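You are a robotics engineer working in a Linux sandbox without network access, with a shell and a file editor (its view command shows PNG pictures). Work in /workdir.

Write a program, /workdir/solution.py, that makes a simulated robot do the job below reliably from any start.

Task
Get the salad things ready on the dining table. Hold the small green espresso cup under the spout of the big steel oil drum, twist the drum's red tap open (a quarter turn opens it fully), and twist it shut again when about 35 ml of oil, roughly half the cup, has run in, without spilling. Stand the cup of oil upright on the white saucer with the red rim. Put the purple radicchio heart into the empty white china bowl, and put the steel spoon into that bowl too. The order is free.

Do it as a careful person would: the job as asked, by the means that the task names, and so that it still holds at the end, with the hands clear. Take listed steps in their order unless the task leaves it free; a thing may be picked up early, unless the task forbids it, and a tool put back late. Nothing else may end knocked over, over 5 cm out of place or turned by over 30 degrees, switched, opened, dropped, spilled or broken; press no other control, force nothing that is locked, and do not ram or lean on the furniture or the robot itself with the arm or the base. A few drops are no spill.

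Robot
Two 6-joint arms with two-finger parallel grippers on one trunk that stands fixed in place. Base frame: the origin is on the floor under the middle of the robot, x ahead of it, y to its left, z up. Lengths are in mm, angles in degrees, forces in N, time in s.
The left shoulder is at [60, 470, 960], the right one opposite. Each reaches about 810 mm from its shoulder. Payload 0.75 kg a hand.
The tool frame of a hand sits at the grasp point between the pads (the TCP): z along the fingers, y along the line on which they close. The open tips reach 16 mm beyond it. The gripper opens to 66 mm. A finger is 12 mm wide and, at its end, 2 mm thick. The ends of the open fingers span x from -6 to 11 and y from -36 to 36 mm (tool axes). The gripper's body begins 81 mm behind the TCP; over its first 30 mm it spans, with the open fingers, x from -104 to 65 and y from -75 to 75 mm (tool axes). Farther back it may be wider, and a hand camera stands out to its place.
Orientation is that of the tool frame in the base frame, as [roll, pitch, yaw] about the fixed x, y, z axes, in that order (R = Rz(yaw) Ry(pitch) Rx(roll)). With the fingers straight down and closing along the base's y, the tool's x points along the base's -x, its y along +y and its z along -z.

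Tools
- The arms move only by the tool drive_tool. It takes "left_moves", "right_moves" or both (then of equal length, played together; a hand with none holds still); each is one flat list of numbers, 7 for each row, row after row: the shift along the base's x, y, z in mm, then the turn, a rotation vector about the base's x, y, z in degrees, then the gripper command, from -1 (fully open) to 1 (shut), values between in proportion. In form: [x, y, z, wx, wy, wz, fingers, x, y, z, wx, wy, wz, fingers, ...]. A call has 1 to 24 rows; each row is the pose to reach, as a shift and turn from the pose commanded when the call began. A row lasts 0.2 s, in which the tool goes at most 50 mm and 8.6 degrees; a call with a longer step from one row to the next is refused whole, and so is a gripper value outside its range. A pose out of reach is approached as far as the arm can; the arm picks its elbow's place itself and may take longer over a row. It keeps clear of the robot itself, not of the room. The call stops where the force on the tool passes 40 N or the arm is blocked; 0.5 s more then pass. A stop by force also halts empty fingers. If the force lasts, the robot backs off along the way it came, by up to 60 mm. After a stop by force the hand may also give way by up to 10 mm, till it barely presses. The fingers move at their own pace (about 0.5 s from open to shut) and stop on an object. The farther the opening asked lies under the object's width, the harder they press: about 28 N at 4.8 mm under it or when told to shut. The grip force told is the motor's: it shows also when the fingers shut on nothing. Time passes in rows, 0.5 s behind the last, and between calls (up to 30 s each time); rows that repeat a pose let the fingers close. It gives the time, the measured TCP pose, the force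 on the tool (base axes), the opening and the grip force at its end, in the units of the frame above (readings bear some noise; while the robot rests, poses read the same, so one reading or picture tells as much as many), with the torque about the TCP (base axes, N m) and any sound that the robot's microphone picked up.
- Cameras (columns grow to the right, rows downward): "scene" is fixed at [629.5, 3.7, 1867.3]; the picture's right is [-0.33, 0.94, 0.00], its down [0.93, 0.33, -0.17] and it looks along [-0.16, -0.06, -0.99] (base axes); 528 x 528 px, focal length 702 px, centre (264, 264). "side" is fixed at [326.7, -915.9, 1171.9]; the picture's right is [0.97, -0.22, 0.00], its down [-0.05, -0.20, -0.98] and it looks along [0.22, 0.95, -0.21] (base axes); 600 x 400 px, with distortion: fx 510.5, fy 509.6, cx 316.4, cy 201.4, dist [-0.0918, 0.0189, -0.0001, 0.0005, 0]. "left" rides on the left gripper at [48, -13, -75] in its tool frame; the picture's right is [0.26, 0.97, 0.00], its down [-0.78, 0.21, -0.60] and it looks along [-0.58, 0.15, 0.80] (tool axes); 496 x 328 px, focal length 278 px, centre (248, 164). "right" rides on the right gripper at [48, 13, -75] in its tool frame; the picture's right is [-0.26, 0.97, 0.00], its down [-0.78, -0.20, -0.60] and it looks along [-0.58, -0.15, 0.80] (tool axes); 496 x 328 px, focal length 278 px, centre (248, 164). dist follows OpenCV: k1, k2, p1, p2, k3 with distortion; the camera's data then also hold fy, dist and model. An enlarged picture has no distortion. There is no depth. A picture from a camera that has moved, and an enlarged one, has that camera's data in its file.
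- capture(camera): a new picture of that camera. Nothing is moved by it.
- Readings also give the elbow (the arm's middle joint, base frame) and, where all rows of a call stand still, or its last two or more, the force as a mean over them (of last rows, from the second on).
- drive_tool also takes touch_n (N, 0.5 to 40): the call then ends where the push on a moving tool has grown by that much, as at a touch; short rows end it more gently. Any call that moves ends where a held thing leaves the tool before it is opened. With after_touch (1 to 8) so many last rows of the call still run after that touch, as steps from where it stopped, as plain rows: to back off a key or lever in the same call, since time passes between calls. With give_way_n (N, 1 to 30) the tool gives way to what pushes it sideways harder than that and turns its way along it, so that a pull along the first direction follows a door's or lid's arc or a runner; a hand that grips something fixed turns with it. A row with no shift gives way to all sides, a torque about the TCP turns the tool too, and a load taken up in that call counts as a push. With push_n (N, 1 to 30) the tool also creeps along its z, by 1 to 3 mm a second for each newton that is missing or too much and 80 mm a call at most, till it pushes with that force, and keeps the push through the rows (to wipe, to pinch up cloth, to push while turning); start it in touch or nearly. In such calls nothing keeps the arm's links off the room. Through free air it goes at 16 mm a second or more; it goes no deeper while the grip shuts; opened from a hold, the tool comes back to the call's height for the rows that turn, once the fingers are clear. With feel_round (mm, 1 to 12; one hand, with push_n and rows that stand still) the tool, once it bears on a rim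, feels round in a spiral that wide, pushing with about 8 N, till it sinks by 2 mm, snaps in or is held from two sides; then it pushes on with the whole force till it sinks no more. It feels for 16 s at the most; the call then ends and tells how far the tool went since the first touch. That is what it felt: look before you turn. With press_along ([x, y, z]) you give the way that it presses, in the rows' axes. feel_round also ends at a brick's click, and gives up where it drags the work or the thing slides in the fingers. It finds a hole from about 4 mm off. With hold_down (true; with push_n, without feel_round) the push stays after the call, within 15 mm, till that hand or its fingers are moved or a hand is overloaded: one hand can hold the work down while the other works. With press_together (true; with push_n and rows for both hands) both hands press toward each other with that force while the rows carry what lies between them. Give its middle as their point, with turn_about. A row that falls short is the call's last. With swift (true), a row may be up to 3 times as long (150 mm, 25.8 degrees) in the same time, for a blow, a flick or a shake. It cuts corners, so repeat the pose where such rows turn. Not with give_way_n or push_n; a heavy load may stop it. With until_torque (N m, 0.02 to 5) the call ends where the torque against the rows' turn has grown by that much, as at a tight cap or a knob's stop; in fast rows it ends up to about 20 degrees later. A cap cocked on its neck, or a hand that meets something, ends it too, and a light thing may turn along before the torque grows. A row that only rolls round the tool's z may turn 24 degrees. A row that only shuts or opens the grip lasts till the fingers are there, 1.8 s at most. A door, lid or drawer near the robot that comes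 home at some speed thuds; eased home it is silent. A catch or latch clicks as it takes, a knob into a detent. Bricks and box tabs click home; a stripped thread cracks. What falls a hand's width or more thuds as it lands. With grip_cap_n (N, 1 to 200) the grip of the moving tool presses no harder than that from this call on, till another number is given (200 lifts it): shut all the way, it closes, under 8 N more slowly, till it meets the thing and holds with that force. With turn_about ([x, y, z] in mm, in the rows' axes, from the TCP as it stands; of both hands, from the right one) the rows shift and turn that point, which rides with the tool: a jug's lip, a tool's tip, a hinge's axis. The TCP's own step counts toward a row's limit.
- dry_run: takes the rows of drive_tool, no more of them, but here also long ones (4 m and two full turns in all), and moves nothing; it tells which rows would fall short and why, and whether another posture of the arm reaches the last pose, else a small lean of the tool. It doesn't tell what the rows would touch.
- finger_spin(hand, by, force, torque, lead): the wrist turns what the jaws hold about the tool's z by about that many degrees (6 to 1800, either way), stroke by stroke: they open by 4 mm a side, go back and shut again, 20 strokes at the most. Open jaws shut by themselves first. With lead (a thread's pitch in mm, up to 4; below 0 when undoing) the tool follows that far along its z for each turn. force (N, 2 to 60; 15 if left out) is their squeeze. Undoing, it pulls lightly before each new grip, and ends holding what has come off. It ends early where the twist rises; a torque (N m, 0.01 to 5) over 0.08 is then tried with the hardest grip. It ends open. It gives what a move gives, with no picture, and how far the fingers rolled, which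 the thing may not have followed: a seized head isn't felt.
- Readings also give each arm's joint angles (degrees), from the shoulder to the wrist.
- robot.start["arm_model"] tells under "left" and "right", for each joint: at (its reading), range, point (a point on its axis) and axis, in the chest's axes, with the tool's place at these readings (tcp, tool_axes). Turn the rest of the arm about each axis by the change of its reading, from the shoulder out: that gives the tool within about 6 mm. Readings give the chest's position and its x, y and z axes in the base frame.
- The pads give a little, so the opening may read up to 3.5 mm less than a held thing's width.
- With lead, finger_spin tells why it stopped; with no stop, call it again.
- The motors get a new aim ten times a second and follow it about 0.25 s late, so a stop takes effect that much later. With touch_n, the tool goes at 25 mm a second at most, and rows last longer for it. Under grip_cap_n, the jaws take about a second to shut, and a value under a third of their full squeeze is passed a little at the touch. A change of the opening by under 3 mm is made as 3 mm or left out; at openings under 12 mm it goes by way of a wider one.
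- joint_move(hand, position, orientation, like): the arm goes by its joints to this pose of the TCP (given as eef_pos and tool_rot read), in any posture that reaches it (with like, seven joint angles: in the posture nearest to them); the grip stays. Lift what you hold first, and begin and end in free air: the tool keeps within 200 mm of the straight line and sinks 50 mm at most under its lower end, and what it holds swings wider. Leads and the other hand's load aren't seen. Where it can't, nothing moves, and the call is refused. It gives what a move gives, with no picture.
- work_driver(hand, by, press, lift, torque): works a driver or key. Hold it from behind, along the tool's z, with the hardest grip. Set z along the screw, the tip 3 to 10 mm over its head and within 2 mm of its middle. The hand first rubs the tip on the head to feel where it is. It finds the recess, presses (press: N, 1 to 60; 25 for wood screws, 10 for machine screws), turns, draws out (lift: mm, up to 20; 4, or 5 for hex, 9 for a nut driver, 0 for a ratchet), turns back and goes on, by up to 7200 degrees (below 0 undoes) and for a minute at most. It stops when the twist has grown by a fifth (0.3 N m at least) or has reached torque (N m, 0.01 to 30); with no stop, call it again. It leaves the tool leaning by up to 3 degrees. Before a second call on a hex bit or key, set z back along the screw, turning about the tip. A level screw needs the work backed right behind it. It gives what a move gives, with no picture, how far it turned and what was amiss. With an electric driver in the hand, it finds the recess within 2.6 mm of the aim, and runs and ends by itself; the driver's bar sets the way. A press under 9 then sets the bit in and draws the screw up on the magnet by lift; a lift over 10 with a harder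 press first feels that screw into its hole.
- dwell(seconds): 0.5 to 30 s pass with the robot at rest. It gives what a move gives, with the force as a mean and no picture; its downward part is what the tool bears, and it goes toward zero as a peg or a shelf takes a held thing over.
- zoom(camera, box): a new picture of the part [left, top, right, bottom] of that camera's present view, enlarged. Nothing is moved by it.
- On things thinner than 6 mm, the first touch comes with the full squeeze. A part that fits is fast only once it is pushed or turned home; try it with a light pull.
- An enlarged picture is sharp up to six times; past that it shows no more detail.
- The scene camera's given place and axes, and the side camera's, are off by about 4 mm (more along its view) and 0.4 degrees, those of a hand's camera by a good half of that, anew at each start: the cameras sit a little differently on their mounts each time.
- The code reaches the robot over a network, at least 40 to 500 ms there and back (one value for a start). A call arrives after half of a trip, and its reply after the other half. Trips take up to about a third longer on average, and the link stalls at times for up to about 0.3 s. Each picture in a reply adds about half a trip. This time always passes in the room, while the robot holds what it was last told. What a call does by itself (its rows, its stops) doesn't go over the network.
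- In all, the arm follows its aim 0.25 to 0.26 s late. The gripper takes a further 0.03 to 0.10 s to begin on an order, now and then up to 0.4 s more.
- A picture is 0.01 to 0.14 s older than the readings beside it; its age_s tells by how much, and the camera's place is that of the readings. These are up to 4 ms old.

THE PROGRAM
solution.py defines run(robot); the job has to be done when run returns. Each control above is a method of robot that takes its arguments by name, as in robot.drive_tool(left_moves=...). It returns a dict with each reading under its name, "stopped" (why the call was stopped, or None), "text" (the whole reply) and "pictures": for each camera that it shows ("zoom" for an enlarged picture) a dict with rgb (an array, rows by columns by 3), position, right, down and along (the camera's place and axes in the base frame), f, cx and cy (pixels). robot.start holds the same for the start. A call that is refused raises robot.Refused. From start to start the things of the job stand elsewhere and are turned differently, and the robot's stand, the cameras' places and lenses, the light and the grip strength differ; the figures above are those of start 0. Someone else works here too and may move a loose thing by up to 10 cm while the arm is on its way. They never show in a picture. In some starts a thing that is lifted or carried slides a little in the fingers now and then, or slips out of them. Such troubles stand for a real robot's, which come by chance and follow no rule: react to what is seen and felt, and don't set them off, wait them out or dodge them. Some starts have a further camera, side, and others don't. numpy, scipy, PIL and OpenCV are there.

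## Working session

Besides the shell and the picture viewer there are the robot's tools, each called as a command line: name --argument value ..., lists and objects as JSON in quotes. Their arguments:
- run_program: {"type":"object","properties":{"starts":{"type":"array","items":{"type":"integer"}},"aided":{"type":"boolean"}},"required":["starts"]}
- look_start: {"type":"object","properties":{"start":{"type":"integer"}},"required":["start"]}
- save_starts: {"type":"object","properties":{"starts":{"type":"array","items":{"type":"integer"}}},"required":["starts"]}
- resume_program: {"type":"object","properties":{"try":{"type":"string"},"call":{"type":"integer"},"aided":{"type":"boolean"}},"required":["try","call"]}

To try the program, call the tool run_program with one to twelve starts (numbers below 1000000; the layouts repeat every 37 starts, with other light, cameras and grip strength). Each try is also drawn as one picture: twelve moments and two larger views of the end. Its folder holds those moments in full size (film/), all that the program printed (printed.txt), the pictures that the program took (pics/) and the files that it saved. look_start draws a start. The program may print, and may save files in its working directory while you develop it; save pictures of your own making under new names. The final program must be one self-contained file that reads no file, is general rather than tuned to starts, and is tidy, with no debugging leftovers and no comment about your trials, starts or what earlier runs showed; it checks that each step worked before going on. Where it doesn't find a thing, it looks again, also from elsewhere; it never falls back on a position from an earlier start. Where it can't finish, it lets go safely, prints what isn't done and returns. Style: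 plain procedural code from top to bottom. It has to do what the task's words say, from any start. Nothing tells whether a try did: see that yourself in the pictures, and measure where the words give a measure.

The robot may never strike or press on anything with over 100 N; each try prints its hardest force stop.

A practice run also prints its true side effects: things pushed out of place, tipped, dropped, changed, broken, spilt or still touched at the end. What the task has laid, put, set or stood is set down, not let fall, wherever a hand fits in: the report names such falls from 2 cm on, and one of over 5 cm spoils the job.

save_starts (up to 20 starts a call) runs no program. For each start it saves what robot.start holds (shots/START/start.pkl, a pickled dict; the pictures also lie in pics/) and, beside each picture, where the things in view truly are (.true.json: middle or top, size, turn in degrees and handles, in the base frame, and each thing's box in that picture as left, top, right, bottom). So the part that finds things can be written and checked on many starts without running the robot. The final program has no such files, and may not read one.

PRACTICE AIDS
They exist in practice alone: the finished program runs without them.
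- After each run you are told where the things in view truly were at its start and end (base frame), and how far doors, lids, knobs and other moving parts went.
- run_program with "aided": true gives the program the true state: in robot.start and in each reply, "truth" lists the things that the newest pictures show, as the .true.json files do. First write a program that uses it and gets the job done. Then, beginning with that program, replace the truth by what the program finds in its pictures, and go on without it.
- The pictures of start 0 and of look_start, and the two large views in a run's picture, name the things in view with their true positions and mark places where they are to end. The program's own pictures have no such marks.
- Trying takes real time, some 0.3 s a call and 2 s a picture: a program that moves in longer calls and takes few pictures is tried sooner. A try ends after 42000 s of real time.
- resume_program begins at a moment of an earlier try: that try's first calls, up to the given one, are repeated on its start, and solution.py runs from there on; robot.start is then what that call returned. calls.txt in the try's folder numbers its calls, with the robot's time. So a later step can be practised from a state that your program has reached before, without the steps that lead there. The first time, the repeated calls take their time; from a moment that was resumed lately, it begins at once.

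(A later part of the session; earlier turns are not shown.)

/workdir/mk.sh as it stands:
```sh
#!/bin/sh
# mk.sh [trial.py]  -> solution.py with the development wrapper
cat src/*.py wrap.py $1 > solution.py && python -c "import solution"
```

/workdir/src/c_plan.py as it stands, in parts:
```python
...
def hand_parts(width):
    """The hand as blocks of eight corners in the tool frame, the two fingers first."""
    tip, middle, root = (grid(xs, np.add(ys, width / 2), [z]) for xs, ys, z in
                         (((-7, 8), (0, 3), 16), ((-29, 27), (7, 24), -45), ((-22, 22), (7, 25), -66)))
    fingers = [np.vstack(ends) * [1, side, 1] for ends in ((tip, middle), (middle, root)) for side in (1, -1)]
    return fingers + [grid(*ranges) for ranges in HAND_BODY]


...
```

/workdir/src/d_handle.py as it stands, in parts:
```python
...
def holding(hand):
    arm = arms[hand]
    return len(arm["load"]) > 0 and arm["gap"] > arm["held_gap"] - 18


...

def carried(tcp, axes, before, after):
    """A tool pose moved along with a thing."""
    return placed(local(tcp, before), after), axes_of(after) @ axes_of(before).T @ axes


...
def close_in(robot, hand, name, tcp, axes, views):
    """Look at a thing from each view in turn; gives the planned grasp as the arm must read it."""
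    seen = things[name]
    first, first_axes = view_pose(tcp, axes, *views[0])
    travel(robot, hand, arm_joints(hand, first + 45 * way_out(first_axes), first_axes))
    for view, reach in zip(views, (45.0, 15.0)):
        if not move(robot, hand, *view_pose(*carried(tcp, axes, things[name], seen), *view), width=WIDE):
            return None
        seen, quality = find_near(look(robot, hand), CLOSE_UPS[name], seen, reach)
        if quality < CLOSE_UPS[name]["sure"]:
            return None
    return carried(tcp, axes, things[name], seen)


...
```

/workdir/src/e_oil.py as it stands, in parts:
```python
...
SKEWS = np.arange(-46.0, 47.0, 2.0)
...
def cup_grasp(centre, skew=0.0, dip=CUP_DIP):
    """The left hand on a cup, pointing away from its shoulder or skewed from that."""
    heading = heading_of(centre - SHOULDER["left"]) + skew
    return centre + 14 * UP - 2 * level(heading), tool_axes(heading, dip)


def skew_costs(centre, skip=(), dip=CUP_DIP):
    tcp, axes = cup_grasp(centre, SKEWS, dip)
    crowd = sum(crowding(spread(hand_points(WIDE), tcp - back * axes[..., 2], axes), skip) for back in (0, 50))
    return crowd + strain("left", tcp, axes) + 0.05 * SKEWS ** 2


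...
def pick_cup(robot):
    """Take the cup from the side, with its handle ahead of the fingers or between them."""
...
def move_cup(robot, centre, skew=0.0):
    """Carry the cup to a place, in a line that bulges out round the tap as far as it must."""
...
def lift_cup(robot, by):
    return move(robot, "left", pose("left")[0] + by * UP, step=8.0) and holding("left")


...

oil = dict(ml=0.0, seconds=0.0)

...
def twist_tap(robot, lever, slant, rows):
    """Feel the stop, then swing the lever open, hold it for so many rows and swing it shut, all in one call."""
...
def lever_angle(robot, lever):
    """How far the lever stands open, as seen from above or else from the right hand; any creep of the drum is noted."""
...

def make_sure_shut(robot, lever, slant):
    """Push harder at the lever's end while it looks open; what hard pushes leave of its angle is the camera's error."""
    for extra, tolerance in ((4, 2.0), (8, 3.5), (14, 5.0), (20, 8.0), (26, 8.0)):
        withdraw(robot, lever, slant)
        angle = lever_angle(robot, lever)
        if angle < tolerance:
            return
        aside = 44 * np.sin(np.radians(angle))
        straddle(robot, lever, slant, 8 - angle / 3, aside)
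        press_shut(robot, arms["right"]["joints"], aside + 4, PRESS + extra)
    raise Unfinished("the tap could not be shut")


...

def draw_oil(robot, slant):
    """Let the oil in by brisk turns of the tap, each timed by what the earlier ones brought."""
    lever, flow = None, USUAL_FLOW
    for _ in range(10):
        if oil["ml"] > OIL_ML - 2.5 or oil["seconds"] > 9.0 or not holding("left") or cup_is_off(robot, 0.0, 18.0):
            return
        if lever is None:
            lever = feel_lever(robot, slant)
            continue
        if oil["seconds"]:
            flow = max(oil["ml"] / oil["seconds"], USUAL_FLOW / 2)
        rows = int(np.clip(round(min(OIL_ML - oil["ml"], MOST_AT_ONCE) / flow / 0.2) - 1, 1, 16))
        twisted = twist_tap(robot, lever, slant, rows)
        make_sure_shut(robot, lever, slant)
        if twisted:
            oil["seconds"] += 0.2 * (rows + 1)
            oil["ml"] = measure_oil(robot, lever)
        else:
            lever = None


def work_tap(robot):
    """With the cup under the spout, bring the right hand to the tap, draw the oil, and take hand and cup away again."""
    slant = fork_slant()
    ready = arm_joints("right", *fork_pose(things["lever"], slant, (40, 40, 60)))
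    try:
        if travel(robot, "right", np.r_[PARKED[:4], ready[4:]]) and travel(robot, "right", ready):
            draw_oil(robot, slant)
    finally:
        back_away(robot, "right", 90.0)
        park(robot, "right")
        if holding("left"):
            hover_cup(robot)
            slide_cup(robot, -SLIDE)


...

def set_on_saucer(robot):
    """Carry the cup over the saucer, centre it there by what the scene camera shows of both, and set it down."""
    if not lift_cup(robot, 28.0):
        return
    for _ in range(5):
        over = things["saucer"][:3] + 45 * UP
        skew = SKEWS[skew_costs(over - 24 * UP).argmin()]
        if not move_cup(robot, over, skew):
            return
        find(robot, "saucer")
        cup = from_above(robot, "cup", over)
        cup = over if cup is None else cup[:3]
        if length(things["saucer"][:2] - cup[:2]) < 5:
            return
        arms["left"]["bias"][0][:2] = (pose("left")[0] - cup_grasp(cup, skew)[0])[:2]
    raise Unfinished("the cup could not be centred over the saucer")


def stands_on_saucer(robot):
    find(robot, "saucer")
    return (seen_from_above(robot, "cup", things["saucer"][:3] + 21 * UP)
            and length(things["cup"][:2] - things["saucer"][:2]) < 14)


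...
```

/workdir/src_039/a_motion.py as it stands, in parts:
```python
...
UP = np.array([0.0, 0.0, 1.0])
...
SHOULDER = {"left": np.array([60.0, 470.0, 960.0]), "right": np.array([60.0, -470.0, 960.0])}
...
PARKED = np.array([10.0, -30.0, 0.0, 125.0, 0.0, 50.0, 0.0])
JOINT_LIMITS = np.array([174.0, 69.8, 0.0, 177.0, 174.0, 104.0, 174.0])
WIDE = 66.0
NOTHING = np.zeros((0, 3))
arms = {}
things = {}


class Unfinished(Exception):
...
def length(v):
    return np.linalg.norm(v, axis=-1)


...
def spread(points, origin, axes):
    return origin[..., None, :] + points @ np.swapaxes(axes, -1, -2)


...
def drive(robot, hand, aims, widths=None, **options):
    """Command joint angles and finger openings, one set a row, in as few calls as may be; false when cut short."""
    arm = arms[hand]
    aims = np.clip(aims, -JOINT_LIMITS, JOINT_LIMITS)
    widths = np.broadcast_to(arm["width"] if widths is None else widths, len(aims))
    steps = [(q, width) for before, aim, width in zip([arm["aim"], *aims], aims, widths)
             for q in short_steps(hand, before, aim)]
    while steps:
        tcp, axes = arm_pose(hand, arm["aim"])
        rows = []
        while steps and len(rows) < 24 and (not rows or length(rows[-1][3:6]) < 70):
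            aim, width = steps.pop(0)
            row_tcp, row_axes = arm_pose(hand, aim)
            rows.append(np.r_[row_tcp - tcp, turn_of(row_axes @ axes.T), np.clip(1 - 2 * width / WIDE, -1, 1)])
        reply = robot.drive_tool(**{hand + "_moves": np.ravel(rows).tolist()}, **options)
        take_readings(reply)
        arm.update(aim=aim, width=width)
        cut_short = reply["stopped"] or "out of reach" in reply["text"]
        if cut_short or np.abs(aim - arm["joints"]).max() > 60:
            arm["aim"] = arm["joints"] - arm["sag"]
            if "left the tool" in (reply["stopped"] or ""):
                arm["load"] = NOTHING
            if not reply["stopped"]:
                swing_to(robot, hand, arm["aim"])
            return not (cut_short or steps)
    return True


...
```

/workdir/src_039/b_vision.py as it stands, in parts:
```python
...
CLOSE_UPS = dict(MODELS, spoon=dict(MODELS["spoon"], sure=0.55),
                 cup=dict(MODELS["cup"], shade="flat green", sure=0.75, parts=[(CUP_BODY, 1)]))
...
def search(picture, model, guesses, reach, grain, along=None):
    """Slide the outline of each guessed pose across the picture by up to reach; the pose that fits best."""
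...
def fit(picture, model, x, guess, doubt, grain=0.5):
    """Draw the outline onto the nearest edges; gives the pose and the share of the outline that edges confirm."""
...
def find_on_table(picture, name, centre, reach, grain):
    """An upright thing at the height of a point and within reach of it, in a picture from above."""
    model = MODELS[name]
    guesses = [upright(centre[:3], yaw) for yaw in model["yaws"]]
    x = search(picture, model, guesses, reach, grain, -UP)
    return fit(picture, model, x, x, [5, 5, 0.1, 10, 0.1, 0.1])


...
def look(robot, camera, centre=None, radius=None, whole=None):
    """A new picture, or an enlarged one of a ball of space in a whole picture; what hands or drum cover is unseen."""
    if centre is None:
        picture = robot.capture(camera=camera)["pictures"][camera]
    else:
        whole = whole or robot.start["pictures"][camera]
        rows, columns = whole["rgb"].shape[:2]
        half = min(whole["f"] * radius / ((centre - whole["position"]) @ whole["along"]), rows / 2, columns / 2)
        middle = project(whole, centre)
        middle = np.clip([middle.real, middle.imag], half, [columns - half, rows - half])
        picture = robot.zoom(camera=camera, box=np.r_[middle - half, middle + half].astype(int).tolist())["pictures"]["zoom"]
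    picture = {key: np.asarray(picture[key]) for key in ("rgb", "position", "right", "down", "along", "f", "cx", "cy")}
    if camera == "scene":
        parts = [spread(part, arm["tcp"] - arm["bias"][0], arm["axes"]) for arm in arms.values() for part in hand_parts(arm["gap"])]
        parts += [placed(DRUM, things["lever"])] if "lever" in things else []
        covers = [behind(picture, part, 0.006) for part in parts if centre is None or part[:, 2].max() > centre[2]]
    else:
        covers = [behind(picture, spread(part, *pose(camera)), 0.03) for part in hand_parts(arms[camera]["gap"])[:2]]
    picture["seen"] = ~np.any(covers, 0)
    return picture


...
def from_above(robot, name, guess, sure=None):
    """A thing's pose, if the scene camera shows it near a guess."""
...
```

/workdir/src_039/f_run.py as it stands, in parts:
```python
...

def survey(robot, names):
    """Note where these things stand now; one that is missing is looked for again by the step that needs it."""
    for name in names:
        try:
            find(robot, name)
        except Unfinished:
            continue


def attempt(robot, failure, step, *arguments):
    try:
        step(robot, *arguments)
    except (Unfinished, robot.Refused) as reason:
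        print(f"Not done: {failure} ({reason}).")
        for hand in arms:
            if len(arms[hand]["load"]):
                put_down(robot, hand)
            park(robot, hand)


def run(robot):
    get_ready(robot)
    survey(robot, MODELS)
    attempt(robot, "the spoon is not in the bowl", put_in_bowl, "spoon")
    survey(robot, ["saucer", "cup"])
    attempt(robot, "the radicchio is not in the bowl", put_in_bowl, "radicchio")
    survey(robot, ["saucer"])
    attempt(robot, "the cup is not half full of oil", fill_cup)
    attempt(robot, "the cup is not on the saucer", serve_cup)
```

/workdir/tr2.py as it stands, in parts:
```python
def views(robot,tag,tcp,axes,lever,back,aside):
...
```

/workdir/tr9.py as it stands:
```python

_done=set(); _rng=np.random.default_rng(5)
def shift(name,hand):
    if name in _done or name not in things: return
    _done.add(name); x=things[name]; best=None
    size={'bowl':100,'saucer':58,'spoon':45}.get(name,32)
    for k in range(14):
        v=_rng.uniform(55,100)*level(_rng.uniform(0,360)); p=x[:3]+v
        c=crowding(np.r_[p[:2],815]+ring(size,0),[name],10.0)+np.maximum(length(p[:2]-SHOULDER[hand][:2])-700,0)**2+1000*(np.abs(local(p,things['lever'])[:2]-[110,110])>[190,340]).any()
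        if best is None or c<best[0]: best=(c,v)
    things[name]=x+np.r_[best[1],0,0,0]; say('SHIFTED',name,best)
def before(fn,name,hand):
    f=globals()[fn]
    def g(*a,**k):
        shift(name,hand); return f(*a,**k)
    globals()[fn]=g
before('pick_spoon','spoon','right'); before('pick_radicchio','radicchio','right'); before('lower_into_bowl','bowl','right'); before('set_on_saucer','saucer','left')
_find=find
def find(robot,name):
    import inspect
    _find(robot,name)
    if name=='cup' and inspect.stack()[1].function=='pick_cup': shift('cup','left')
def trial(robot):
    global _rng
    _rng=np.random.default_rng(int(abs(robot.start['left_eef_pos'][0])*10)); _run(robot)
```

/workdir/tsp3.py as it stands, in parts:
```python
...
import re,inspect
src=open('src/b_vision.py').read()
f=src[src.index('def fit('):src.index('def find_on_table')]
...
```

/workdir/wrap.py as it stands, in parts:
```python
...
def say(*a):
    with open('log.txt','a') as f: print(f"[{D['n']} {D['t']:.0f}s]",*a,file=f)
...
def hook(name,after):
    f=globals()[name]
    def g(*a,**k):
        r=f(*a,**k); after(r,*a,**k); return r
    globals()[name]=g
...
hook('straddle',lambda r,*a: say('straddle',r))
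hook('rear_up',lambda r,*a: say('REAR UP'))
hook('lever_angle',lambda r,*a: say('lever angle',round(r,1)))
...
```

View /workdir/runs/045_start115/film.png

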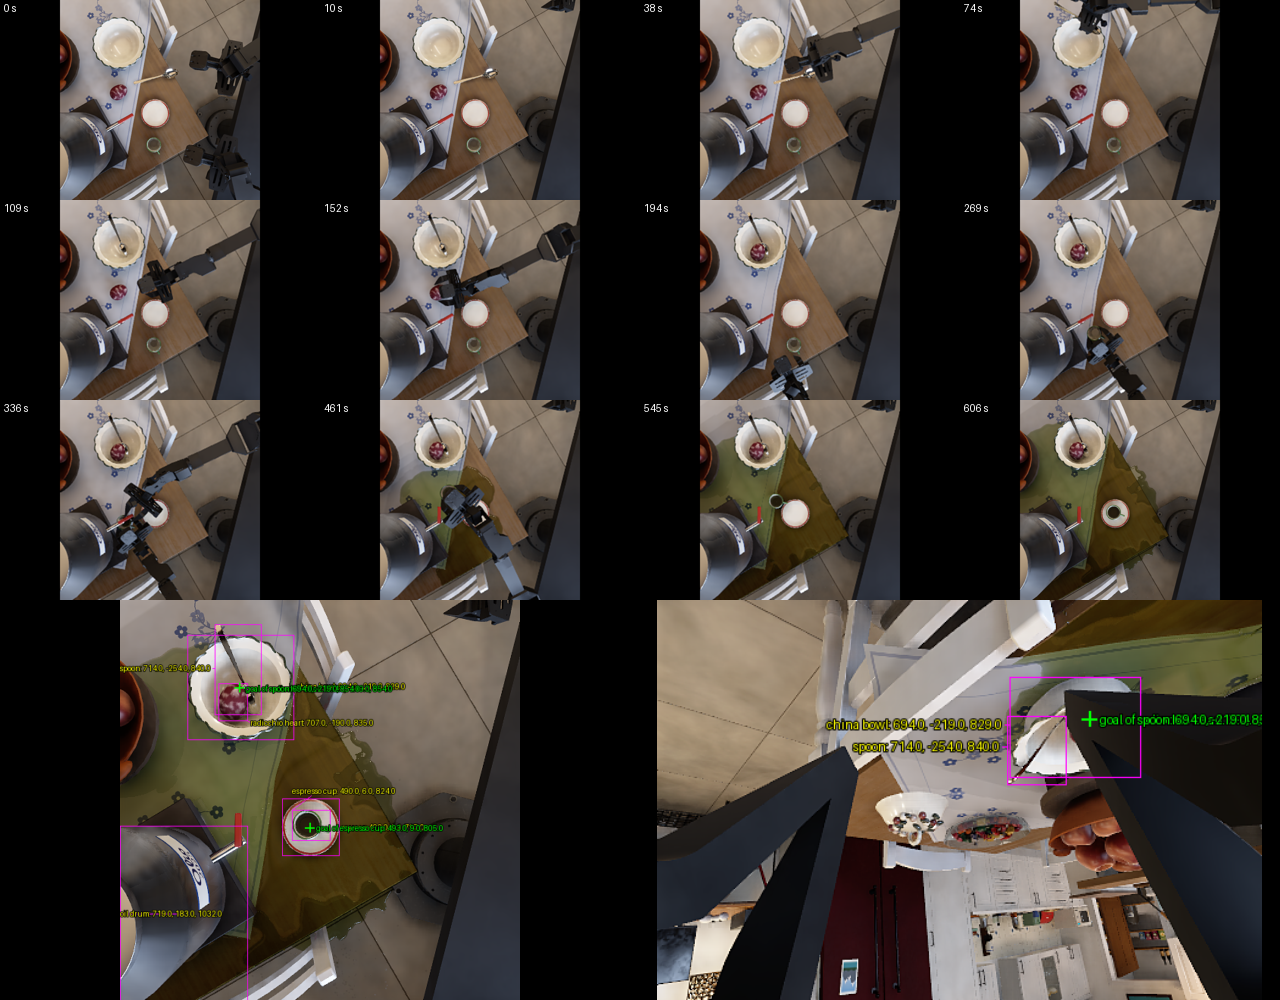

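```bash
cd /workdir && awk -F'[][ ]' '$2>=208 && $2<=258' runs/045_start115/log.txt | cut -c1-200; echo; awk -F'[][ ]' '$2>=195' runs/045_start113/log.txt | cut -c1-170 | head -50
```

```text
[208 401s]   l 7 at [606.4  79.9 827.6] [-36.  33.  -4.] err [1.3 0.4 1.7] rot 0.2 gap 52.9 q [35. 48. 79. -9. -4. 12.] F [-14.  12.   6.] sag [1.7 0.6] 
[209 403s]   l 6 at [607.6  79.8 827.4] [-36.  32.  -4.] err [2.5 0.3 7.5] rot 0.9 gap 52.9 q [35. 48. 79. -2. -6.  6.] F [-1.  1.  7.] sag [1.7 0.6] 
[210 404s]   l 2 at [607.7  79.9 827.4] [-36.  32.  -4.] err [0.  0.1 0.3] rot 0.1 gap 52.9 q [35. 48. 79. -2. -6.  5.] F [-1.  3.  3.] sag [1.7 0.6] 
[210 404s] touch True
[211 406s]   l 4 at [605.8  79.6 827.4] [-36.  33.  -4.] err [ 0.7  0.1 -3.5] rot 0.1 gap 52.8 q [35. 48. 79. -7. -4. 10.] F [ 12. -11. -11.] sag [1.7 0.6] 
[212 407s]   l 2 at [607.7  78.4 831.3] [-36.  32.  -4.] err [-0.1  0.1 -0.2] rot 0.3 gap 52.8 q [35. 48. 78. -7. -4. 11.] F [-3.  3. -8.] sag [1.7 0.5] 
[213 410s]   swivel l [ -1.4  -5.  -10.4 -16.7 -23.3 -29.6 -35.  -38.6 -40.  -40. ] -> -37.6 at [585.4  48.4 832.3] gap 52.8 dq [3.2, -0.1, 0.0, 0.0, 1.0, -0.1, -1.0] F [-4.  3. -2.] tap -0.0 [610.0, 
[214 410s] top saucer [493.3   6.9 803.2  -0.6] q1.00 true [494.   8. 803. -42.   0.] err [-0.7 -1.1  0.2]
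[214 410s] SHIFTED saucer (np.float64(0.0), array([ 51.3, -38.4,   0. ]))
[215 413s]   l 8 at [582.   49.6 844.9] [-39.  34.  -4.] err [ -3.4   1.2 -15.4] rot 1.5 gap 52.8 q [39. 46. 79. -8. -1. 12.] F [ 11. -12. -15.] sag [2.1 0.7] 
[216 418s]   l 22 at [547.1 -26.2 862.5] [-35.  31.  -4.] err [ 0.4 -0.9  3.6] rot 0.3 gap 52.8 q [ 49.  49.  70. -79.  12.  90.] F [  9. -13. -14.] sag [2.1 0.6] 
[217 418s] top saucer [527.2 -24.2 803.2  -5. ] q0.15 true [494.   8. 803. -42.   0.] err [ 33.2 -32.2   0.2]
[218 418s] top saucer [ 941.2 -119.5  803.     7.2] q0.35 true [494.   8. 803. -42.   0.] err [ 447.2 -127.5   -0. ]
[219 418s] top saucer [ 941.2 -116.8  803.     5.3] q0.61 true [494.   8. 803. -42.   0.] err [ 447.2 -124.8    0. ]
[220 418s] top cup [540.7 -34.5 848.2  -1.7] q0.63 true [541.7 -33.7 849.  166.    1. ] err [-1.  -0.8 -0.8]
[223 434s]   l 54 at [ 707.1   -2.7 1032.2] [-36.  -3.  -1.] err [-24.1 -35.4 154.5] rot 11.6 gap 52.8 q [ 36.  70.  17. -33.   0.  34.] F [-13. -27. -18.] sag [2.1 0.6] 
[224 434s] top saucer [ 949.6 -138.   803.     0.8] q0.52 true [494.   8. 803. -42.   0.] err [ 455.6 -146.     0. ]
[226 434s] top saucer [494.2   8.7 803.1  -1.2] q0.99 true [494.   8. 803. -42.   0.] err [0.2 0.7 0.1]
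[227 434s] top cup [ 921.4 -100.3  848.     0. ] q0.00 true [ 708.8  -16.3 1018.   168.    35. ] err [ 212.6  -84.  -170. ]
[229 444s]   l 64 at [588.4 -28.9 996.1] [-29.  40.  -2.] err [ 329.3 -154.4  133.7] rot 30.9 gap 52.8 q [ 47.  68.   2. -16.  63.  21.] F [ 0.  0. -4.] sag [2.1 0.6] STOP
[230 446s]   l 7 at [ 588.8  -27.8 1018.3] [-29.  38.  -3.] err [ 0.4  1.1 30.2] rot 2.2 gap 52.8 q [ 47.  66.   2. -16.  63.  22.] F [ 17. -17.  12.] sag [2.1 0.6] 
[231 451s]   l 21 at [ 589.6  -27.5 1011.9] [-29.  39.  -3.] err [ 1.2  1.4 29.8] rot 1.7 gap 52.8 q [ 47.  66.   2. -16.  63.  22.] F [ 14. -14.  10.] sag [2.1 0.6] 
[232 456s]   l 20 at [ 589.5  -28.2 1007. ] [-29.  39.  -2.] err [ 1.1  0.7 30.9] rot 1.3 gap 52.8 q [ 47.  67.   2. -16.  63.  22.] F [ 14. -15.  10.] sag [2.1 0.6] 
[233 461s]   l 21 at [ 590.   -28.9 1000.8] [-28.  39.  -2.] err [ 1.6 -0.  30.7] rot 1.1 gap 52.8 q [ 47.  67.   2. -16.  63.  22.] F [ 14. -14.  10.] sag [2.1 0.6] 
[234 467s]   l 21 at [591.1 -28.8 994.4] [-28.  40.  -2.] err [ 2.7  0.1 30.3] rot 0.9 gap 52.8 q [ 47.  68.   2. -16.  62.  22.] F [ 13. -15.  10.] sag [2.1 0.6] 
[235 473s]   l 21 at [590.7 -30.1 988.8] [-28.  40.  -2.] err [ 2.3 -1.2 30.7] rot 1.0 gap 52.8 q [ 47.  68.   2. -16.  62.  22.] F [ 14. -16.  10.] sag [2.1 0.6] 
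[236 478s]   l 21 at [592.  -30.6 983.6] [-28.  40.  -2.] err [ 3.6 -1.7 31.5] rot 0.8 gap 52.8 q [ 47.  69.   2. -16.  62.  22.] F [ 13. -16.   9.] sag [2.1 0.6] 
[237 484s]   l 21 at [592.3 -30.3 979.4] [-28.  40.  -2.] err [ 3.9 -1.4 33.3] rot 0.8 gap 52.8 q [ 47.  69.   2. -16.  62.  22.] F [ 13. -14.   9.] sag [2.1 0.6] 
[239 490s]   l 22 at [592.8 -31.3 971.5] [-28.  41.  -2.] err [ 4.4 -2.4 31.4] rot 1.0 gap 52.8 q [ 47.  70.   2. -17.  62.  23.] F [ 12. -14.   8.] sag [2.1 0.6] 
[240 496s]   l 21 at [593.3 -31.4 967.8] [-27.  41.  -2.] err [ 4.9 -2.5 33.7] rot 1.3 gap 52.8 q [ 47.  70.   2. -17.  62.  23.] F [ 14. -14.   9.] sag [2.1 0.6] 
[242 503s]   l 23 at [593.4 -33.6 959.7] [-28.  41.  -2.] err [ 5.  -4.7 31.6] rot 1.1 gap 52.8 q [ 47.  71.   2. -17.  61.  23.] F [ 11. -14.  10.] sag [2.1 0.6] 
[244 509s]   l 22 at [594.4 -33.1 954.4] [-27.  41.  -2.] err [ 6.  -4.2 32.3] rot 1.4 gap 52.8 q [ 47.  71.   2. -17.  61.  24.] F [ 12. -14.   8.] sag [2.1 0.6] 
[246 516s]   l 22 at [594.6 -33.2 951.7] [-27.  41.  -1.] err [ 6.2 -4.3 35.6] rot 1.5 gap 52.8 q [ 47.  72.   2. -17.  61.  23.] F [ 13. -15.   8.] sag [2.1 0.6] 
[248 523s]   l 24 at [593.9 -32.6 951.5] [-27.  41.  -1.] err [ 5.5 -3.7 41.4] rot 1.7 gap 52.8 q [ 47.  72.   2. -17.  61.  24.] F [ 12. -13.   8.] sag [2.1 0.6] 
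[249 524s]   l 2 at [596.3 -30.9 951. ] [-27.  41.  -1.] err [ 2.9  2.  -0.1] rot 0.4 gap 52.8 q [ 47.  72.   2. -17.  61.  24.] F [ 5. -6. -6.] sag [2.1 0.6] 
[249 524s] touch True
[251 529s]   l 7 at [ 574.3  -21.3 1013.7] [-26.  43.  -0.] err [ 3.7 -3.5 -2. ] rot 1.4 gap 65.8 q [ 48.  65.   2. -17.  69.  22.] F [ 2. -2. -8.] sag [2.1 0.6] 
[252 535s] STOPPED drive_tool stopped in row 24 (left hand): the arm was blocked; the commanded pose is now the measured one
[252 535s]   l 35 at [ 541.8  180.  1287.8] [-22.  37.  -3.] err [ 171.6 -235.3  227.9] rot 20.7 gap 65.8 q [ 35.  35.   2. -10.  90.  10.] F [ -9.   6. -13.] sag [2.1 0.6] STOP
[253 537s] SHORT ['left hand out of reach, approached as far as the arm can: row 4 (row 4: joint 3 at its end (1 is at the shoulder); short by 21.0 mm and 2.0 degrees)']
[254 538s]   l 8 at [ 492.1  216.8 1380.1] [-23.  27.  -5.] err [ 22.2 -12.7 -27.9] rot 3.5 gap 65.8 q [ 34.  25.   3. -10.  89.  11.] F [ 6. -5. 18.] sag [2.1 0.6] STOP
[255 540s]   l 5 at [ 525.8  193.3 1292.2] [-21.  40.  -2.] err [-3.5  2.5 11. ] rot 1.5 gap 65.8 q [ 34.  30.   9. -10.  92.  10.] F [-2.  1.  0.] sag [2.1 0.6] 
[255 540s] REAR UP
[257 548s]   l 34 at [ 367.3  416.8 1074.1] [-10.  52.   0.] err [-2.9  1.5 14.2] rot 2.6 gap 65.8 q [ 10. -32. 125.   0.  50.  -1.] F [11. -3.  6.] sag [0.9 0.4] 

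[195 324s]   r 28 at [ 366.  -416.8 1070.1] [10. 53. -0.] err [-4.2 -1.5 10.2] rot 1.7 gap 65.8 q [ 10. -32. 125.   0.  50.  -0.] F [12.  4.  3.] sag [0.9 0.3] 
[197 327s]   l 7 at [587.6  61.4 833.3] [-38.  29.   3.] err [0.5 0.8 3.3] rot 0.2 gap 54.8 q [ 38.  47.  82.   1. -10.  -4.] F [-11.   9.   7.] sag [1.6 0.3] 
[198 329s]   l 7 at [589.7  60.1 832.9] [-37.  29.   3.] err [ 2.6 -0.5  8.9] rot 0.6 gap 54.5 q [ 38.  48.  82.   3. -10.  -6.] F [-13.  10.   9.] sag [1.6 0.3] 
[199 330s]   l 2 at [590.   59.9 833. ] [-37.  28.   3.] err [ 0.6 -0.1  0.7] rot 0.3 gap 54.5 q [ 38.  48.  82.   3. -11.  -6.] F [0. 1. 5.] sag [1.6 0.3] 
[199 330s] touch True
[200 331s]   l 4 at [585.4  60.7 833.2] [-37.  29.   4.] err [-1.7  0.1 -3.3] rot 0.2 gap 54.5 q [ 38.  47.  82.   4. -10.  -7.] F [ 16. -12. -11.] sag [1.6 0.3] 
[201 332s]   l 2 at [585.1  60.2 833.6] [-38.  29.   3.] err [-1.9  0.5 -2. ] rot 0.4 gap 54.5 q [ 38.  47.  82.   3. -10.  -6.] F [-5.  2. -8.] sag [1.5 0.5] 
[202 333s]   l 2 at [586.2  59.6 835.6] [-38.  29.   4.] err [-0.7  0.7 -1.2] rot 0.2 gap 54.5 q [ 38.  47.  82.   3. -10.  -6.] F [-2.  1. -9.] sag [1.5 0.6] 
[203 336s]   swivel l [ -1.4  -5.  -10.4 -16.7 -23.3 -29.6 -35.  -38.6 -40.  -40. ] -> -39.3 at [561.2  29.1 835.4] gap 54.5 dq [3.4, 0.0, 0.0, -0.2, -0.3, 0.3, 0.3] F [-
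[204 336s] top saucer [378.8  -0.1 803.2  -0.4] q1.00 true [381.   4. 803. -69.   0.] err [-2.2 -4.1  0.2]
[204 336s] SHIFTED saucer (np.float64(0.0), array([ 52.9, -55.3,   0. ]))
[205 338s]   l 8 at [562.7  30.8 859.8] [-41.  30.   4.] err [ 1.5  1.7 -3.6] rot 0.6 gap 54.5 q [ 41.  44.  82.   7.  -6. -10.] F [ 16. -12. -11.] sag [1.7 0.5] 
[206 343s]   l 24 at [417.4 -62.  866.1] [-56.  29.   3.] err [ 0.1 -0.1  0.7] rot 0.2 gap 54.5 q [ 56.  39.  90.  -0. -10.  -2.] F [ 11. -15.  -9.] sag [1.7 0.5] 
[207 343s] top saucer [429.8 -37.7 803.2  -7.7] q0.15 true [381.   4. 803. -69.   0.] err [ 48.8 -41.7   0.2]
[208 343s] top saucer [ 951.8 -121.5  803.     0.5] q0.24 true [381.   4. 803. -69.   0.] err [ 570.8 -125.5   -0. ]
[209 343s] top saucer [ 961.3 -135.8  803.    -9.9] q0.52 true [381.   4. 803. -69.   0.] err [ 580.3 -139.8   -0. ]
[209 343s] top saucer [650.2  29.9 803.    6.7] q0.19 true [381.   4. 803. -69.   0.] err [269.2  25.9   0. ]
[210 343s] top saucer [647.4  31.4 803.  -12.7] q0.15 true [381.   4. 803. -69.   0.] err [266.4  27.4   0. ]
[210 343s] top saucer [ 981.3 -151.9  803.    -8. ] q0.20 true [381.   4. 803. -69.   0.] err [ 600.3 -155.9   -0. ]
[211 343s] top saucer [ 960.5 -135.7  803.     1.3] q0.58 true [381.   4. 803. -69.   0.] err [ 579.5 -139.7   -0. ]
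[212 349s]   r 16 at [ 363.9 -164.3 1010. ] [55. 89.  9.] err [-0.2  1.6  0. ] rot 0.6 gap 65.8 q [45. 14. 81.  0. 84.  0.] F [-11. -13.  -5.] sag [1.4 0.6] 
[213 349s] top saucer [467.3   2.  803.    4. ] q0.29 true [381.   4. 803. -69.   0.] err [86.3 -2.  -0. ]
[214 353s]   r 16 at [ 368.7 -417.  1068. ] [10. 54. -0.] err [-1.5 -1.7  8.1] rot 1.3 gap 65.8 q [ 10. -31. 125.   0.  50.  -1.] F [11.  3.  7.] sag [0.9 0.4] 
[216 354s] top saucer [437.   21.  803.    5.4] q0.07 true [381.   4. 803. -69.   0.] err [56. 17. -0.]
[217 358s]   r 16 at [ 458.2 -308.1 1012.9] [49. 90. 27.] err [-0.5  0.8  2.9] rot 0.4 gap 65.8 q [22. 14. 81.  0. 85.  0.] F [-15.  -7.  -5.] sag [1.3 0.4] 
[218 358s] top saucer [ 756.8 -109.1  803.     0. ] q0.00 true [381.   4. 803. -69.   0.] err [ 375.8 -113.1    0. ]
[219 362s]   r 16 at [ 366.7 -417.  1067.2] [10. 54. -1.] err [-3.5 -1.7  7.3] rot 1.4 gap 65.8 q [ 10. -32. 125.  -0.  50.  -0.] F [12.  2.  6.] sag [0.9 0.6] 
[221 362s] top saucer [ 730.5 -138.   803.     1.3] q0.09 true [381.   4. 803. -69.   0.] err [ 349.5 -142.    -0. ]
[222 365s]   l 7 at [416.5 -62.2 864.8] [-56.  29.   3.] err [0.4 0.2 2.4] rot 0.1 gap 54.5 q [ 56.  39.  91.   0. -11.  -3.] F [ 0. -1.  4.] sag [1.7 0.5] 
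[223 367s]   l 7 at [416.3 -61.7 857.2] [-56.  29.   2.] err [0.2 0.7 0.8] rot 0.5 gap 54.5 q [ 56.  40.  91.   0. -12.  -3.] F [1. 0. 5.] sag [1.7 0.5] 
[224 368s]   l 6 at [415.4 -63.3 853.5] [-57.  29.   3.] err [-0.7 -0.9  3.1] rot 0.3 gap 54.5 q [ 56.  41.  91.  -2. -13.  -1.] F [-7.  8.  4.] sag [1.7 0.5] 
[225 370s]   l 7 at [416.7 -62.3 846.6] [-56.  29.   3.] err [0.6 0.1 2.2] rot 0.2 gap 54.5 q [ 56.  42.  91.   0. -14.  -3.] F [ 3. -3.  4.] sag [1.7 0.5] 
[226 372s]   l 7 at [415.9 -62.5 839.8] [-56.  29.   2.] err [-0.2 -0.1  1.4] rot 0.3 gap 54.5 q [ 56.  42.  91.   0. -14.  -3.] F [-8. 11.  6.] sag [1.7 0.5] 
[227 374s]   l 6 at [416.  -63.1 834.4] [-56.  29.   3.] err [-0.1 -0.7  2. ] rot 0.1 gap 54.5 q [ 56.  43.  90.  -1. -15.  -2.] F [-9. 13.  6.] sag [1.7 0.5] 
[228 376s]   l 7 at [416.6 -64.3 833.2] [-57.  28.   3.] err [ 0.5 -1.9  6.8] rot 0.8 gap 54.5 q [ 56.  44.  90.  -1. -16.  -2.] F [-9. 11.  9.] sag [1.7 0.5] 
[229 377s]   l 2 at [416.7 -64.4 833.2] [-57.  28.   3.] err [ 0.2 -0.3  0.2] rot 0.3 gap 54.5 q [ 56.  44.  90.  -2. -16.  -1.] F [-8. 10.  6.] sag [1.7 0.5] 
[229 377s] touch True
[231 381s]   l 7 at [398.6 -34.1 897.1] [-56.  27.   3.] err [ 0.1 -0.5  3.6] rot 0.6 gap 66.1 q [ 56.  31. 100.  -0. -14.  -3.] F [  8. -14.  -8.] sag [1.7 0.5] 
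[233 387s]   l 26 at [ 369.4  414.8 1070.3] [-10.  53.  -0.] err [-0.8 -0.5 10.4] rot 2.1 gap 66.1 q [ 10. -31. 125.   0.  50.   0.] F [11. -4.  4.] sag [0.9 0.4] 
[234 388s] end
```

```bash
cd /workdir
python - <<'E'
import glob,re,numpy as np
qs=[];qc=[]
for d in sorted(glob.glob('/workdir/runs/0[34][4569]_start*')):
    L=open(d+'/log.txt').read().split('\n')
    k=max([i for i,l in enumerate(L) if 'swivel l' in l]+[0])
    s=[(re.search(r'top (\w+).*q([\d.]+)',l).groups()) for l in L[k:] if ' top ' in l]
    sa=[float(q) for n,q in s if n=='saucer']; cu=[float(q) for n,q in s if n=='cup']
    if sa and (min(sa)<0.8 or min(cu+[1])<0.62): print(d[-12:],' '.join(n[0]+q for n,q in s)[:150])
E
for s in 111 112 113 116 117; do echo == $s; grep -E "SHIFT|near (spoon|radi|cup)|grip|STOPPED" runs/045_start$s/log.txt | sed -E 's/np.float64|array//g; s/near (\w+) \[[^]]*\]/near \1/; s/true \[[^]]*\] //' | cut -c1-75 | head -22; done
```

```text
/034_start42 s0.77 s0.98 c0.94 s0.96 c0.85 s0.77 c0.99
/034_start54 s0.76 s1.03 c0.96 s0.85 c0.99
/034_start63 s0.93 s0.84 c0.72 s0.79 c0.84
/035_start40 l1.00 b0.95 s1.00 r1.00 c0.98 s0.93 s0.93 b0.90 b0.94 s1.00 c0.98 r1.00 b0.88 b0.91 s1.00 l1.00 c0.98 c0.57 l1.00 c0.98 c0.41 l1.00 c0.98 c0.02 l1.00 
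/035_start55 s0.98 s0.89 c0.81 s0.91 c0.76 s1.00 c0.85 s0.44 s1.00 c0.86
/035_start58 s1.00 s1.00 c0.79 s0.91 c0.85 s1.00 c0.88 s0.15 s1.00 c0.88
/035_start61 s0.69 s0.87 c0.64 s0.74 c0.85 s0.76 c0.85
/035_start62 s0.91 s0.85 c0.84 s0.96 c0.90 s0.22 s0.97 c0.89
/035_start77 s0.99 s1.00 c0.85 s1.00 c1.00 s0.21 s1.00 c1.00
/036_start40 s1.00 l1.00 c0.74 s0.78 c0.83 s0.91 c0.59 s1.00 c0.97 s1.00 c0.97
/036_start58 s1.00 s1.00 c0.00 s1.00 l1.00 c0.98 s0.99 c0.87 s0.93 c0.85 s1.00 c0.88 s0.13 s1.00 c0.88
/036_start61 s0.70 s0.87 c0.77 s0.72 c0.85 s0.74 c0.85
/036_start62 s0.89 s0.90 c0.85 s0.93 c0.85 s0.97 c0.91 s0.20 s0.97 c0.90
/036_start78 s1.00 s1.00 c1.06 s1.00 c1.00 s0.26 s1.00 c1.00
/036_start81 s1.00 s0.86 c0.76 s1.00 c0.85 s0.38 s1.00 c0.85
/036_start83 s0.98 s0.93 c1.06 s1.01 c1.00 s0.97 c1.00 s0.41 s1.00 c1.00
/039_start40 s0.97 s0.78 c0.76 s0.94 c0.61 s1.00 c0.97
/039_start61 s0.70 s0.86 c0.77 s0.74 c0.85
/039_start90 s0.68 s0.90 c0.84 s0.67 c0.89
/044_start47 s0.77 s0.91 c1.00 s0.86 c1.01 s0.81 c1.00
/044_start97 s0.68 s0.88 c0.82 s0.87 c0.82 s0.72 c0.91
045_start111 s1.00 s0.19 s0.70 c0.99 s0.82 c1.03 s0.80 c1.01 s0.84 c1.00
045_start112 s1.00 s0.22 s0.36 s1.00 c1.02 s0.93 c0.81 s1.00 c0.85
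045_start113 s1.00 s0.15 s0.24 s0.52 s0.19 s0.15 s0.20 s0.58 s0.29 s0.07 s0.00 s0.09
045_start115 s1.00 s0.15 s0.35 s0.61 c0.63 s0.52 s0.99 c0.00 s0.99 c0.12 s0.99 l1.00 c0.89 s1.02 c0.78 s1.00 c1.00
045_start116 s0.96 s0.25 s0.97 c0.74 s0.98 c0.89 s0.97 c0.85 s0.97 c0.89
045_start117 s1.00 s0.19 s0.42 s1.02 c1.01 s0.98 c1.03 s1.00 c1.00
== 111
[15 4s] SHIFTED spoon ((0.0), ([31.5, 68.8,  0. ]))
[18 21s] near spoon q0.45 err [37.6 29.3 -0. ]
[27 41s] near spoon q0.93 err [-1.1 -1.  -0.1]
[35 57s] grip spoon True 3.7 bias [-8.6 -7.7 -1. ]
[35 57s] SHIFTED bowl ((0.0), ([-56.5, -10.9,   0. ]))
[54 92s] SHIFTED radicchio ((0.0), ([-50.1, -62.8,   0. ]))
[57 104s] near radicchio q1.00 err [-8.9  0.3 -3.9]
[59 106s] near radicchio q1.05 err [-0.4  3.7 -2.1]
[61 112s] grip radicchio True 55.2 bias [47.2 63.3 -2.6]
[78 144s] SHIFTED cup ((0.0), ([73.6, 19.6,  0. ]))
[81 152s] near cup q0.14 err [ 76.4 -22.   -7.3]
[92 170s] near cup q1.02 err [-10.6 -11.1   4.2]
[94 172s] near cup q1.05 err [ -8.8 -10.6   3.4]
[96 178s] grip cup True 52.1 bias [ -9.4 -16.9   2.8]
[108 203s] grip cup True 52.1 bias [-13.  -10.6  -0.2]
[185 340s] SHIFTED saucer ((0.0), ([-88.1, -38.6,   0. ]))
== 112
[15 4s] SHIFTED spoon ((0.0), ([-70.8, -49.6,   0. ]))
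[19 21s] near spoon q0.52 err [-126.1  -48.6   -0. ]
[31 46s] near spoon q0.87 err [-8.  -8.  -0.1]
[39 62s] grip spoon True 3.7 bias [ 2.7 -1.2 -1.7]
[39 62s] SHIFTED bowl ((0.0), ([ 11.7, -88.3,   0. ]))
[61 98s] SHIFTED radicchio ((0.0), ([-82.7,  -1.5,   0. ]))
[64 109s] near radicchio q0.38 err [-67.8 -52.6  20.9]
[75 130s] near radicchio q1.00 err [  8.5 -11.   -0.2]
[77 132s] near radicchio q1.00 err [ 8.2 -9.6 -5.2]
[79 138s] grip radicchio True 56.5 bias [19.3 -3.4 -7.2]
[96 165s] SHIFTED cup ((0.0), ([ 12.4, -59.8,   0. ]))
[99 173s] near cup q0.00 err [ 22.5 -80.6  39.5]
[111 193s] near cup q0.95 err [-10.5   9.9  -3.5]
[113 195s] near cup q0.98 err [-6.5  9.6 -3.1]
[115 201s] grip cup True 51.8 bias [ 7.6 16.8 -4.7]
[126 223s] grip cup True 51.7 bias [ 9.9 17.  -3.4]
[206 358s] SHIFTED saucer ((0.0), ([-91.7, -17. ,   0. ]))
== 113
[15 4s] SHIFTED spoon ((0.0), ([ 45.7, -69.1,   0. ]))
[18 17s] near spoon q0.19 err [  5.1 -81.3  -0. ]
[28 38s] near spoon q0.89 err [-0.8  2.9  0. ]
[36 53s] grip spoon True 3.8 bias [ 0.4 10.9 -0.7]
[36 53s] SHIFTED bowl ((0.0), ([-47.7, -38. ,   0. ]))
[55 85s] SHIFTED radicchio ((0.0), ([-94.1,  22.7,   0. ]))
[58 96s] near radicchio q0.21 err [-56.4   9.2   4.2]
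[70 117s] near radicchio q1.00 err [-5.8 -7.1 -0.3]
[72 118s] near radicchio q1.11 err [-4.3 -6.5  0. ]
[74 124s] grip radicchio True 55.7 bias [-0.8 -1.5 -0.5]
[90 148s] SHIFTED cup ((0.0), ([69., 64.,  0.]))
[93 155s] near cup q0.00 err [ 36.7  42.2 -24.2]
[104 172s] near cup q1.00 err [-15.   -9.4   6.9]
[106 174s] near cup q0.92 err [-12.   -8.8   6.4]
[108 179s] grip cup True 54.8 bias [-11.8  -9.5   5.5]
[120 201s] grip cup True 54.8 bias [-13.3  -8.2   3.2]
[204 336s] SHIFTED saucer ((0.0), ([ 52.9, -55.3,   0. ]))
== 116
[15 4s] SHIFTED spoon ((0.0), ([-17.3, -58.9,   0. ]))
[18 24s] near spoon q0.53 err [-13.  -14.8  -0. ]
[26 44s] near spoon q0.79 err [-8.3 -9.3 -0.1]
[33 60s] grip spoon True 3.4 bias [-2.7 -3.1 -0.2]
[33 60s] SHIFTED bowl ((0.0), ([-66.2,   7.8,   0. ]))
[53 97s] SHIFTED radicchio ((0.0), ([-77.3, -49.2,   0. ]))
[56 110s] near radicchio q0.82 err [  7.2 -32.6 -10.5]
[58 113s] near radicchio q1.00 err [ 6.8 -7.8 -2.7]
[60 120s] grip radicchio True 56.5 bias [86.3 40.4 -5.7]
[79 156s] SHIFTED cup ((0.0), ([70.8, 31.9,  0. ]))
[82 166s] near cup q0.10 err [ 77.3  15.8 -10.2]
[92 185s] near cup q0.97 err [-7.1 -2.8 -3.4]
[94 187s] near cup q0.97 err [-6.2 -5.4 -3.5]
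[96 194s] grip cup True 53.0 bias [ 0.2 -7.4 -2.9]
[111 227s] near cup q1.02 err [ -7.9 -22.6   3. ]
[113 230s] near cup q1.05 err [ -4.5 -22.3   2.4]
[115 236s] grip cup True 52.0 bias [  3.4 -20.6   2.2]
[129 268s] grip cup True 53.6 bias [ -4.2 -17.3   2.1]
[204 420s] SHIFTED saucer ((0.0), ([-69.4,  52.6,   0. ]))
== 117
[15 4s] SHIFTED spoon ((0.0), ([-32.8, -49.3,   0. ]))
[18 23s] near spoon q0.79 err [-0.3 -9.8 -0. ]
[26 41s] grip spoon True 4.5 bias [33.6 39.8 -2.2]
[26 41s] SHIFTED bowl ((0.0), ([ 26.5, -68.5,   0. ]))
[52 98s] SHIFTED radicchio ((0.0), ([-67.9,  18.9,   0. ]))
[55 112s] near radicchio q1.00 err [-12.5   5.6  -2.6]
[57 115s] near radicchio q0.96 err [-8.8  6.1 -4.4]
[59 121s] grip radicchio True 56.3 bias [ 60.2 -10.2  -4.6]
[79 160s] SHIFTED cup ((0.0), ([-83.2,  15. ,   0. ]))
[83 171s] near cup q0.57 err [-26.3  10.1  -2.1]
[95 194s] near cup q1.02 err [-10.1  -8.3   1.3]
[97 196s] near cup q0.85 err [-7.2 -8.9  1.2]
[99 202s] grip cup True 54.2 bias [ -4.8 -12.3   2.2]
[111 229s] grip cup True 54.4 bias [-5.1 -6.3 -0.1]
[186 376s] SHIFTED saucer ((0.0), ([-47.3, -65.6,   0. ]))
```

```bash
cd /workdir && python - <<'E'
def sub(f,a,b):
    s=open(f).read(); assert s.count(a)==1,(f,a,s.count(a)); open(f,'w').write(s.replace(a,b))
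A,B,D,E,F=['src/%s.py'%n for n in ('a_motion','b_vision','d_handle','e_oil','f_run')]
sub(A,'''JOINT_LIMITS = np.array([174.0, 69.8, 0.0, 177.0, 174.0, 104.0, 174.0])
''','''JOINT_LIMITS = np.array([[-174.0, -69.8, 0.0, 18.0, -174.0, -104.0, -174.0], [174.0, 69.8, 0.0, 177.0, 174.0, 104.0, 174.0]])
''')
sub(A,"aims = np.clip(aims, -JOINT_LIMITS, JOINT_LIMITS)","aims = np.clip(aims, *JOINT_LIMITS)")
sub(A,'''things = {}
''','''things = {}
doubted = set()
''')
sub(B,'''    """An upright thing at the height of a point and within reach of it, in a picture from above."""
''','''    """An upright thing near a point and at its height, in a picture from above; what no arm reaches is a lookalike."""
''')
sub(B,'''    return fit(picture, model, x, x, [5, 5, 0.1, 10, 0.1, 0.1])
''','''    x, quality = fit(picture, model, x, x, [5, 5, 0.1, 10, 0.1, 0.1])
    return x, quality * any(length(x[:2] - shoulder[:2]) < 860 for shoulder in SHOULDER.values())
''')
sub(B,'''        parts = [spread(part, arm["tcp"] - arm["bias"][0], arm["axes"]) for arm in arms.values() for part in hand_parts(arm["gap"])]
''','''        parts = [spread(part, arm["tcp"] - arm["bias"][0], arm["axes"])
                 for arm in arms.values() for part in hand_parts(arm["gap"])]
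''')
open(B,'a').write('''

def has_stayed(robot, name):
    """Whether a thing is still where it was. The hand may hide it, so not seeing it counts against it only once."""
    x = from_above(robot, name, things[name], 0.5)
    if x is None and name not in doubted:
        doubted.add(name)
        return False
    return x is None or length(x[:2] - things[name][:2]) < 8
''')
sub(D,'''    """Look at a thing from each view in turn; gives the planned grasp as the arm must read it."""
''','''    """Look at a thing from each view in turn; gives the planned grasp as the arm must read it.

    The scene camera has to confirm the thing's place, or a move of it would pass for an error of the arm.
    """
''')
sub(D,'''        if quality < CLOSE_UPS[name]["sure"]:
            return None
''','''        if quality < CLOSE_UPS[name]["sure"] or (view is views[0] and not has_stayed(robot, name)):
            return None
''')
sub(D,'''def carried(tcp''','''def survey(robot, names):
    """Note where these things stand now; false if one is missing."""
    for name in names:
        try:
            find(robot, name)
        except Unfinished:
            continue
    return all(name in things for name in names)


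def carried(tcp''')
s=open(F).read(); a=s.index('def survey'); b=s.index('def attempt'); open(F,'w').write(s[:a]+s[b:])
sub(F,'''    attempt(robot, "the cup is not on the saucer", serve_cup)
''','''    attempt(robot, "the cup is not on the saucer", serve_cup)
    attempt(robot, "the tap is open", check_tap)
''')
s=open(E).read(); a=s.index('def set_on_saucer'); b=s.index('def stands_on_saucer')
s=s[:a]+'''def carry_cup(robot, centre):
    return move_cup(robot, centre, SKEWS[skew_costs(centre - 24 * UP).argmin()])


def centre_over_saucer(robot):
    """Carry the cup over the saucer and centre it there by what the scene camera shows of both.

    A saucer that has been moved may lie hidden under the hand, so it is looked for from where the cup came.
    """
    arm = arms["left"]
    start = arm["tcp"] - arm["bias"][0] - 14 * UP
    for _ in range(7):
        over = things["saucer"][:3] + 45 * UP
        if not carry_cup(robot, over):
            return
        if has_stayed(robot, "saucer"):
            cup = from_above(robot, "cup", over)
            if cup is None or length(cup[:2] - over[:2]) < 5:
                return
            arm["bias"][0][:2] = (arm["tcp"] - cup_grasp(cup[:3])[0])[:2]
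        elif not (carry_cup(robot, start) and survey(robot, ["saucer"])):
            return


'''+s[b:]
open(E,'w').write(s)
sub(E,'''        find(robot, "saucer")
        if holding("left") or pick_cup(robot):
            set_on_saucer(robot)
''','''        if survey(robot, ["saucer"]) and (holding("left") or pick_cup(robot)) and lift_cup(robot, 28.0):
            centre_over_saucer(robot)
''')
sub(E,'''oil = dict(ml=0.0, seconds=0.0)''','''oil = dict(ml=0.0, seconds=0.0, lever=None)''')
sub(E,'''        twisted = twist_tap(robot, lever, slant, rows)
        make_sure_shut(robot, lever, slant)
''','''        oil["lever"] = lever
        twisted = twist_tap(robot, lever, slant, rows)
        make_sure_shut(robot, slant)
''')
sub(E,'''def make_sure_shut(robot, lever, slant):
    """Push harder at the lever's end while it looks open; what hard pushes leave of its angle is the camera's error."""
''','''def make_sure_shut(robot, slant):
    """Push harder at the lever's end while it looks open; what hard pushes leave of its angle is the camera's error."""
    lever = oil["lever"]
''')
sub(E,'''def work_tap(robot):
    """With the cup under the spout, bring the right hand to the tap, draw the oil, and take hand and cup away again."""
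''','''def work_tap(robot, work):
    """Bring the right hand to the tap for some work; then take it away again, and a held cup from under the spout."""
''')
sub(E,"            draw_oil(robot, slant)\n","            work(robot, slant)\n")
sub(E,"            work_tap(robot)\n","            work_tap(robot, draw_oil)\n")
open(E,'a').write('''

def check_tap(robot):
    """The tap has to be shut still when all else is done."""
    if "lever" in things and oil["lever"] is not None and lever_angle(robot, oil["lever"]) > 8:
        work_tap(robot, make_sure_shut)
''')
sub('tr9.py',"before('set_on_saucer'","before('centre_over_saucer'")
sub('wrap.py',"hook('rear_up'","hook('has_stayed',lambda r,robot,n: say('stayed',n,r))\nhook('rear_up'")
E
./mk.sh tr9.py && awk 'length>125{print FILENAME": "FNR": "length}' src/*.py
```

```text
src/b_vision.py: 140: 126
src/d_handle.py: 148: 128
src/d_handle.py: 172: 128
src/e_oil.py: 230: 129
```

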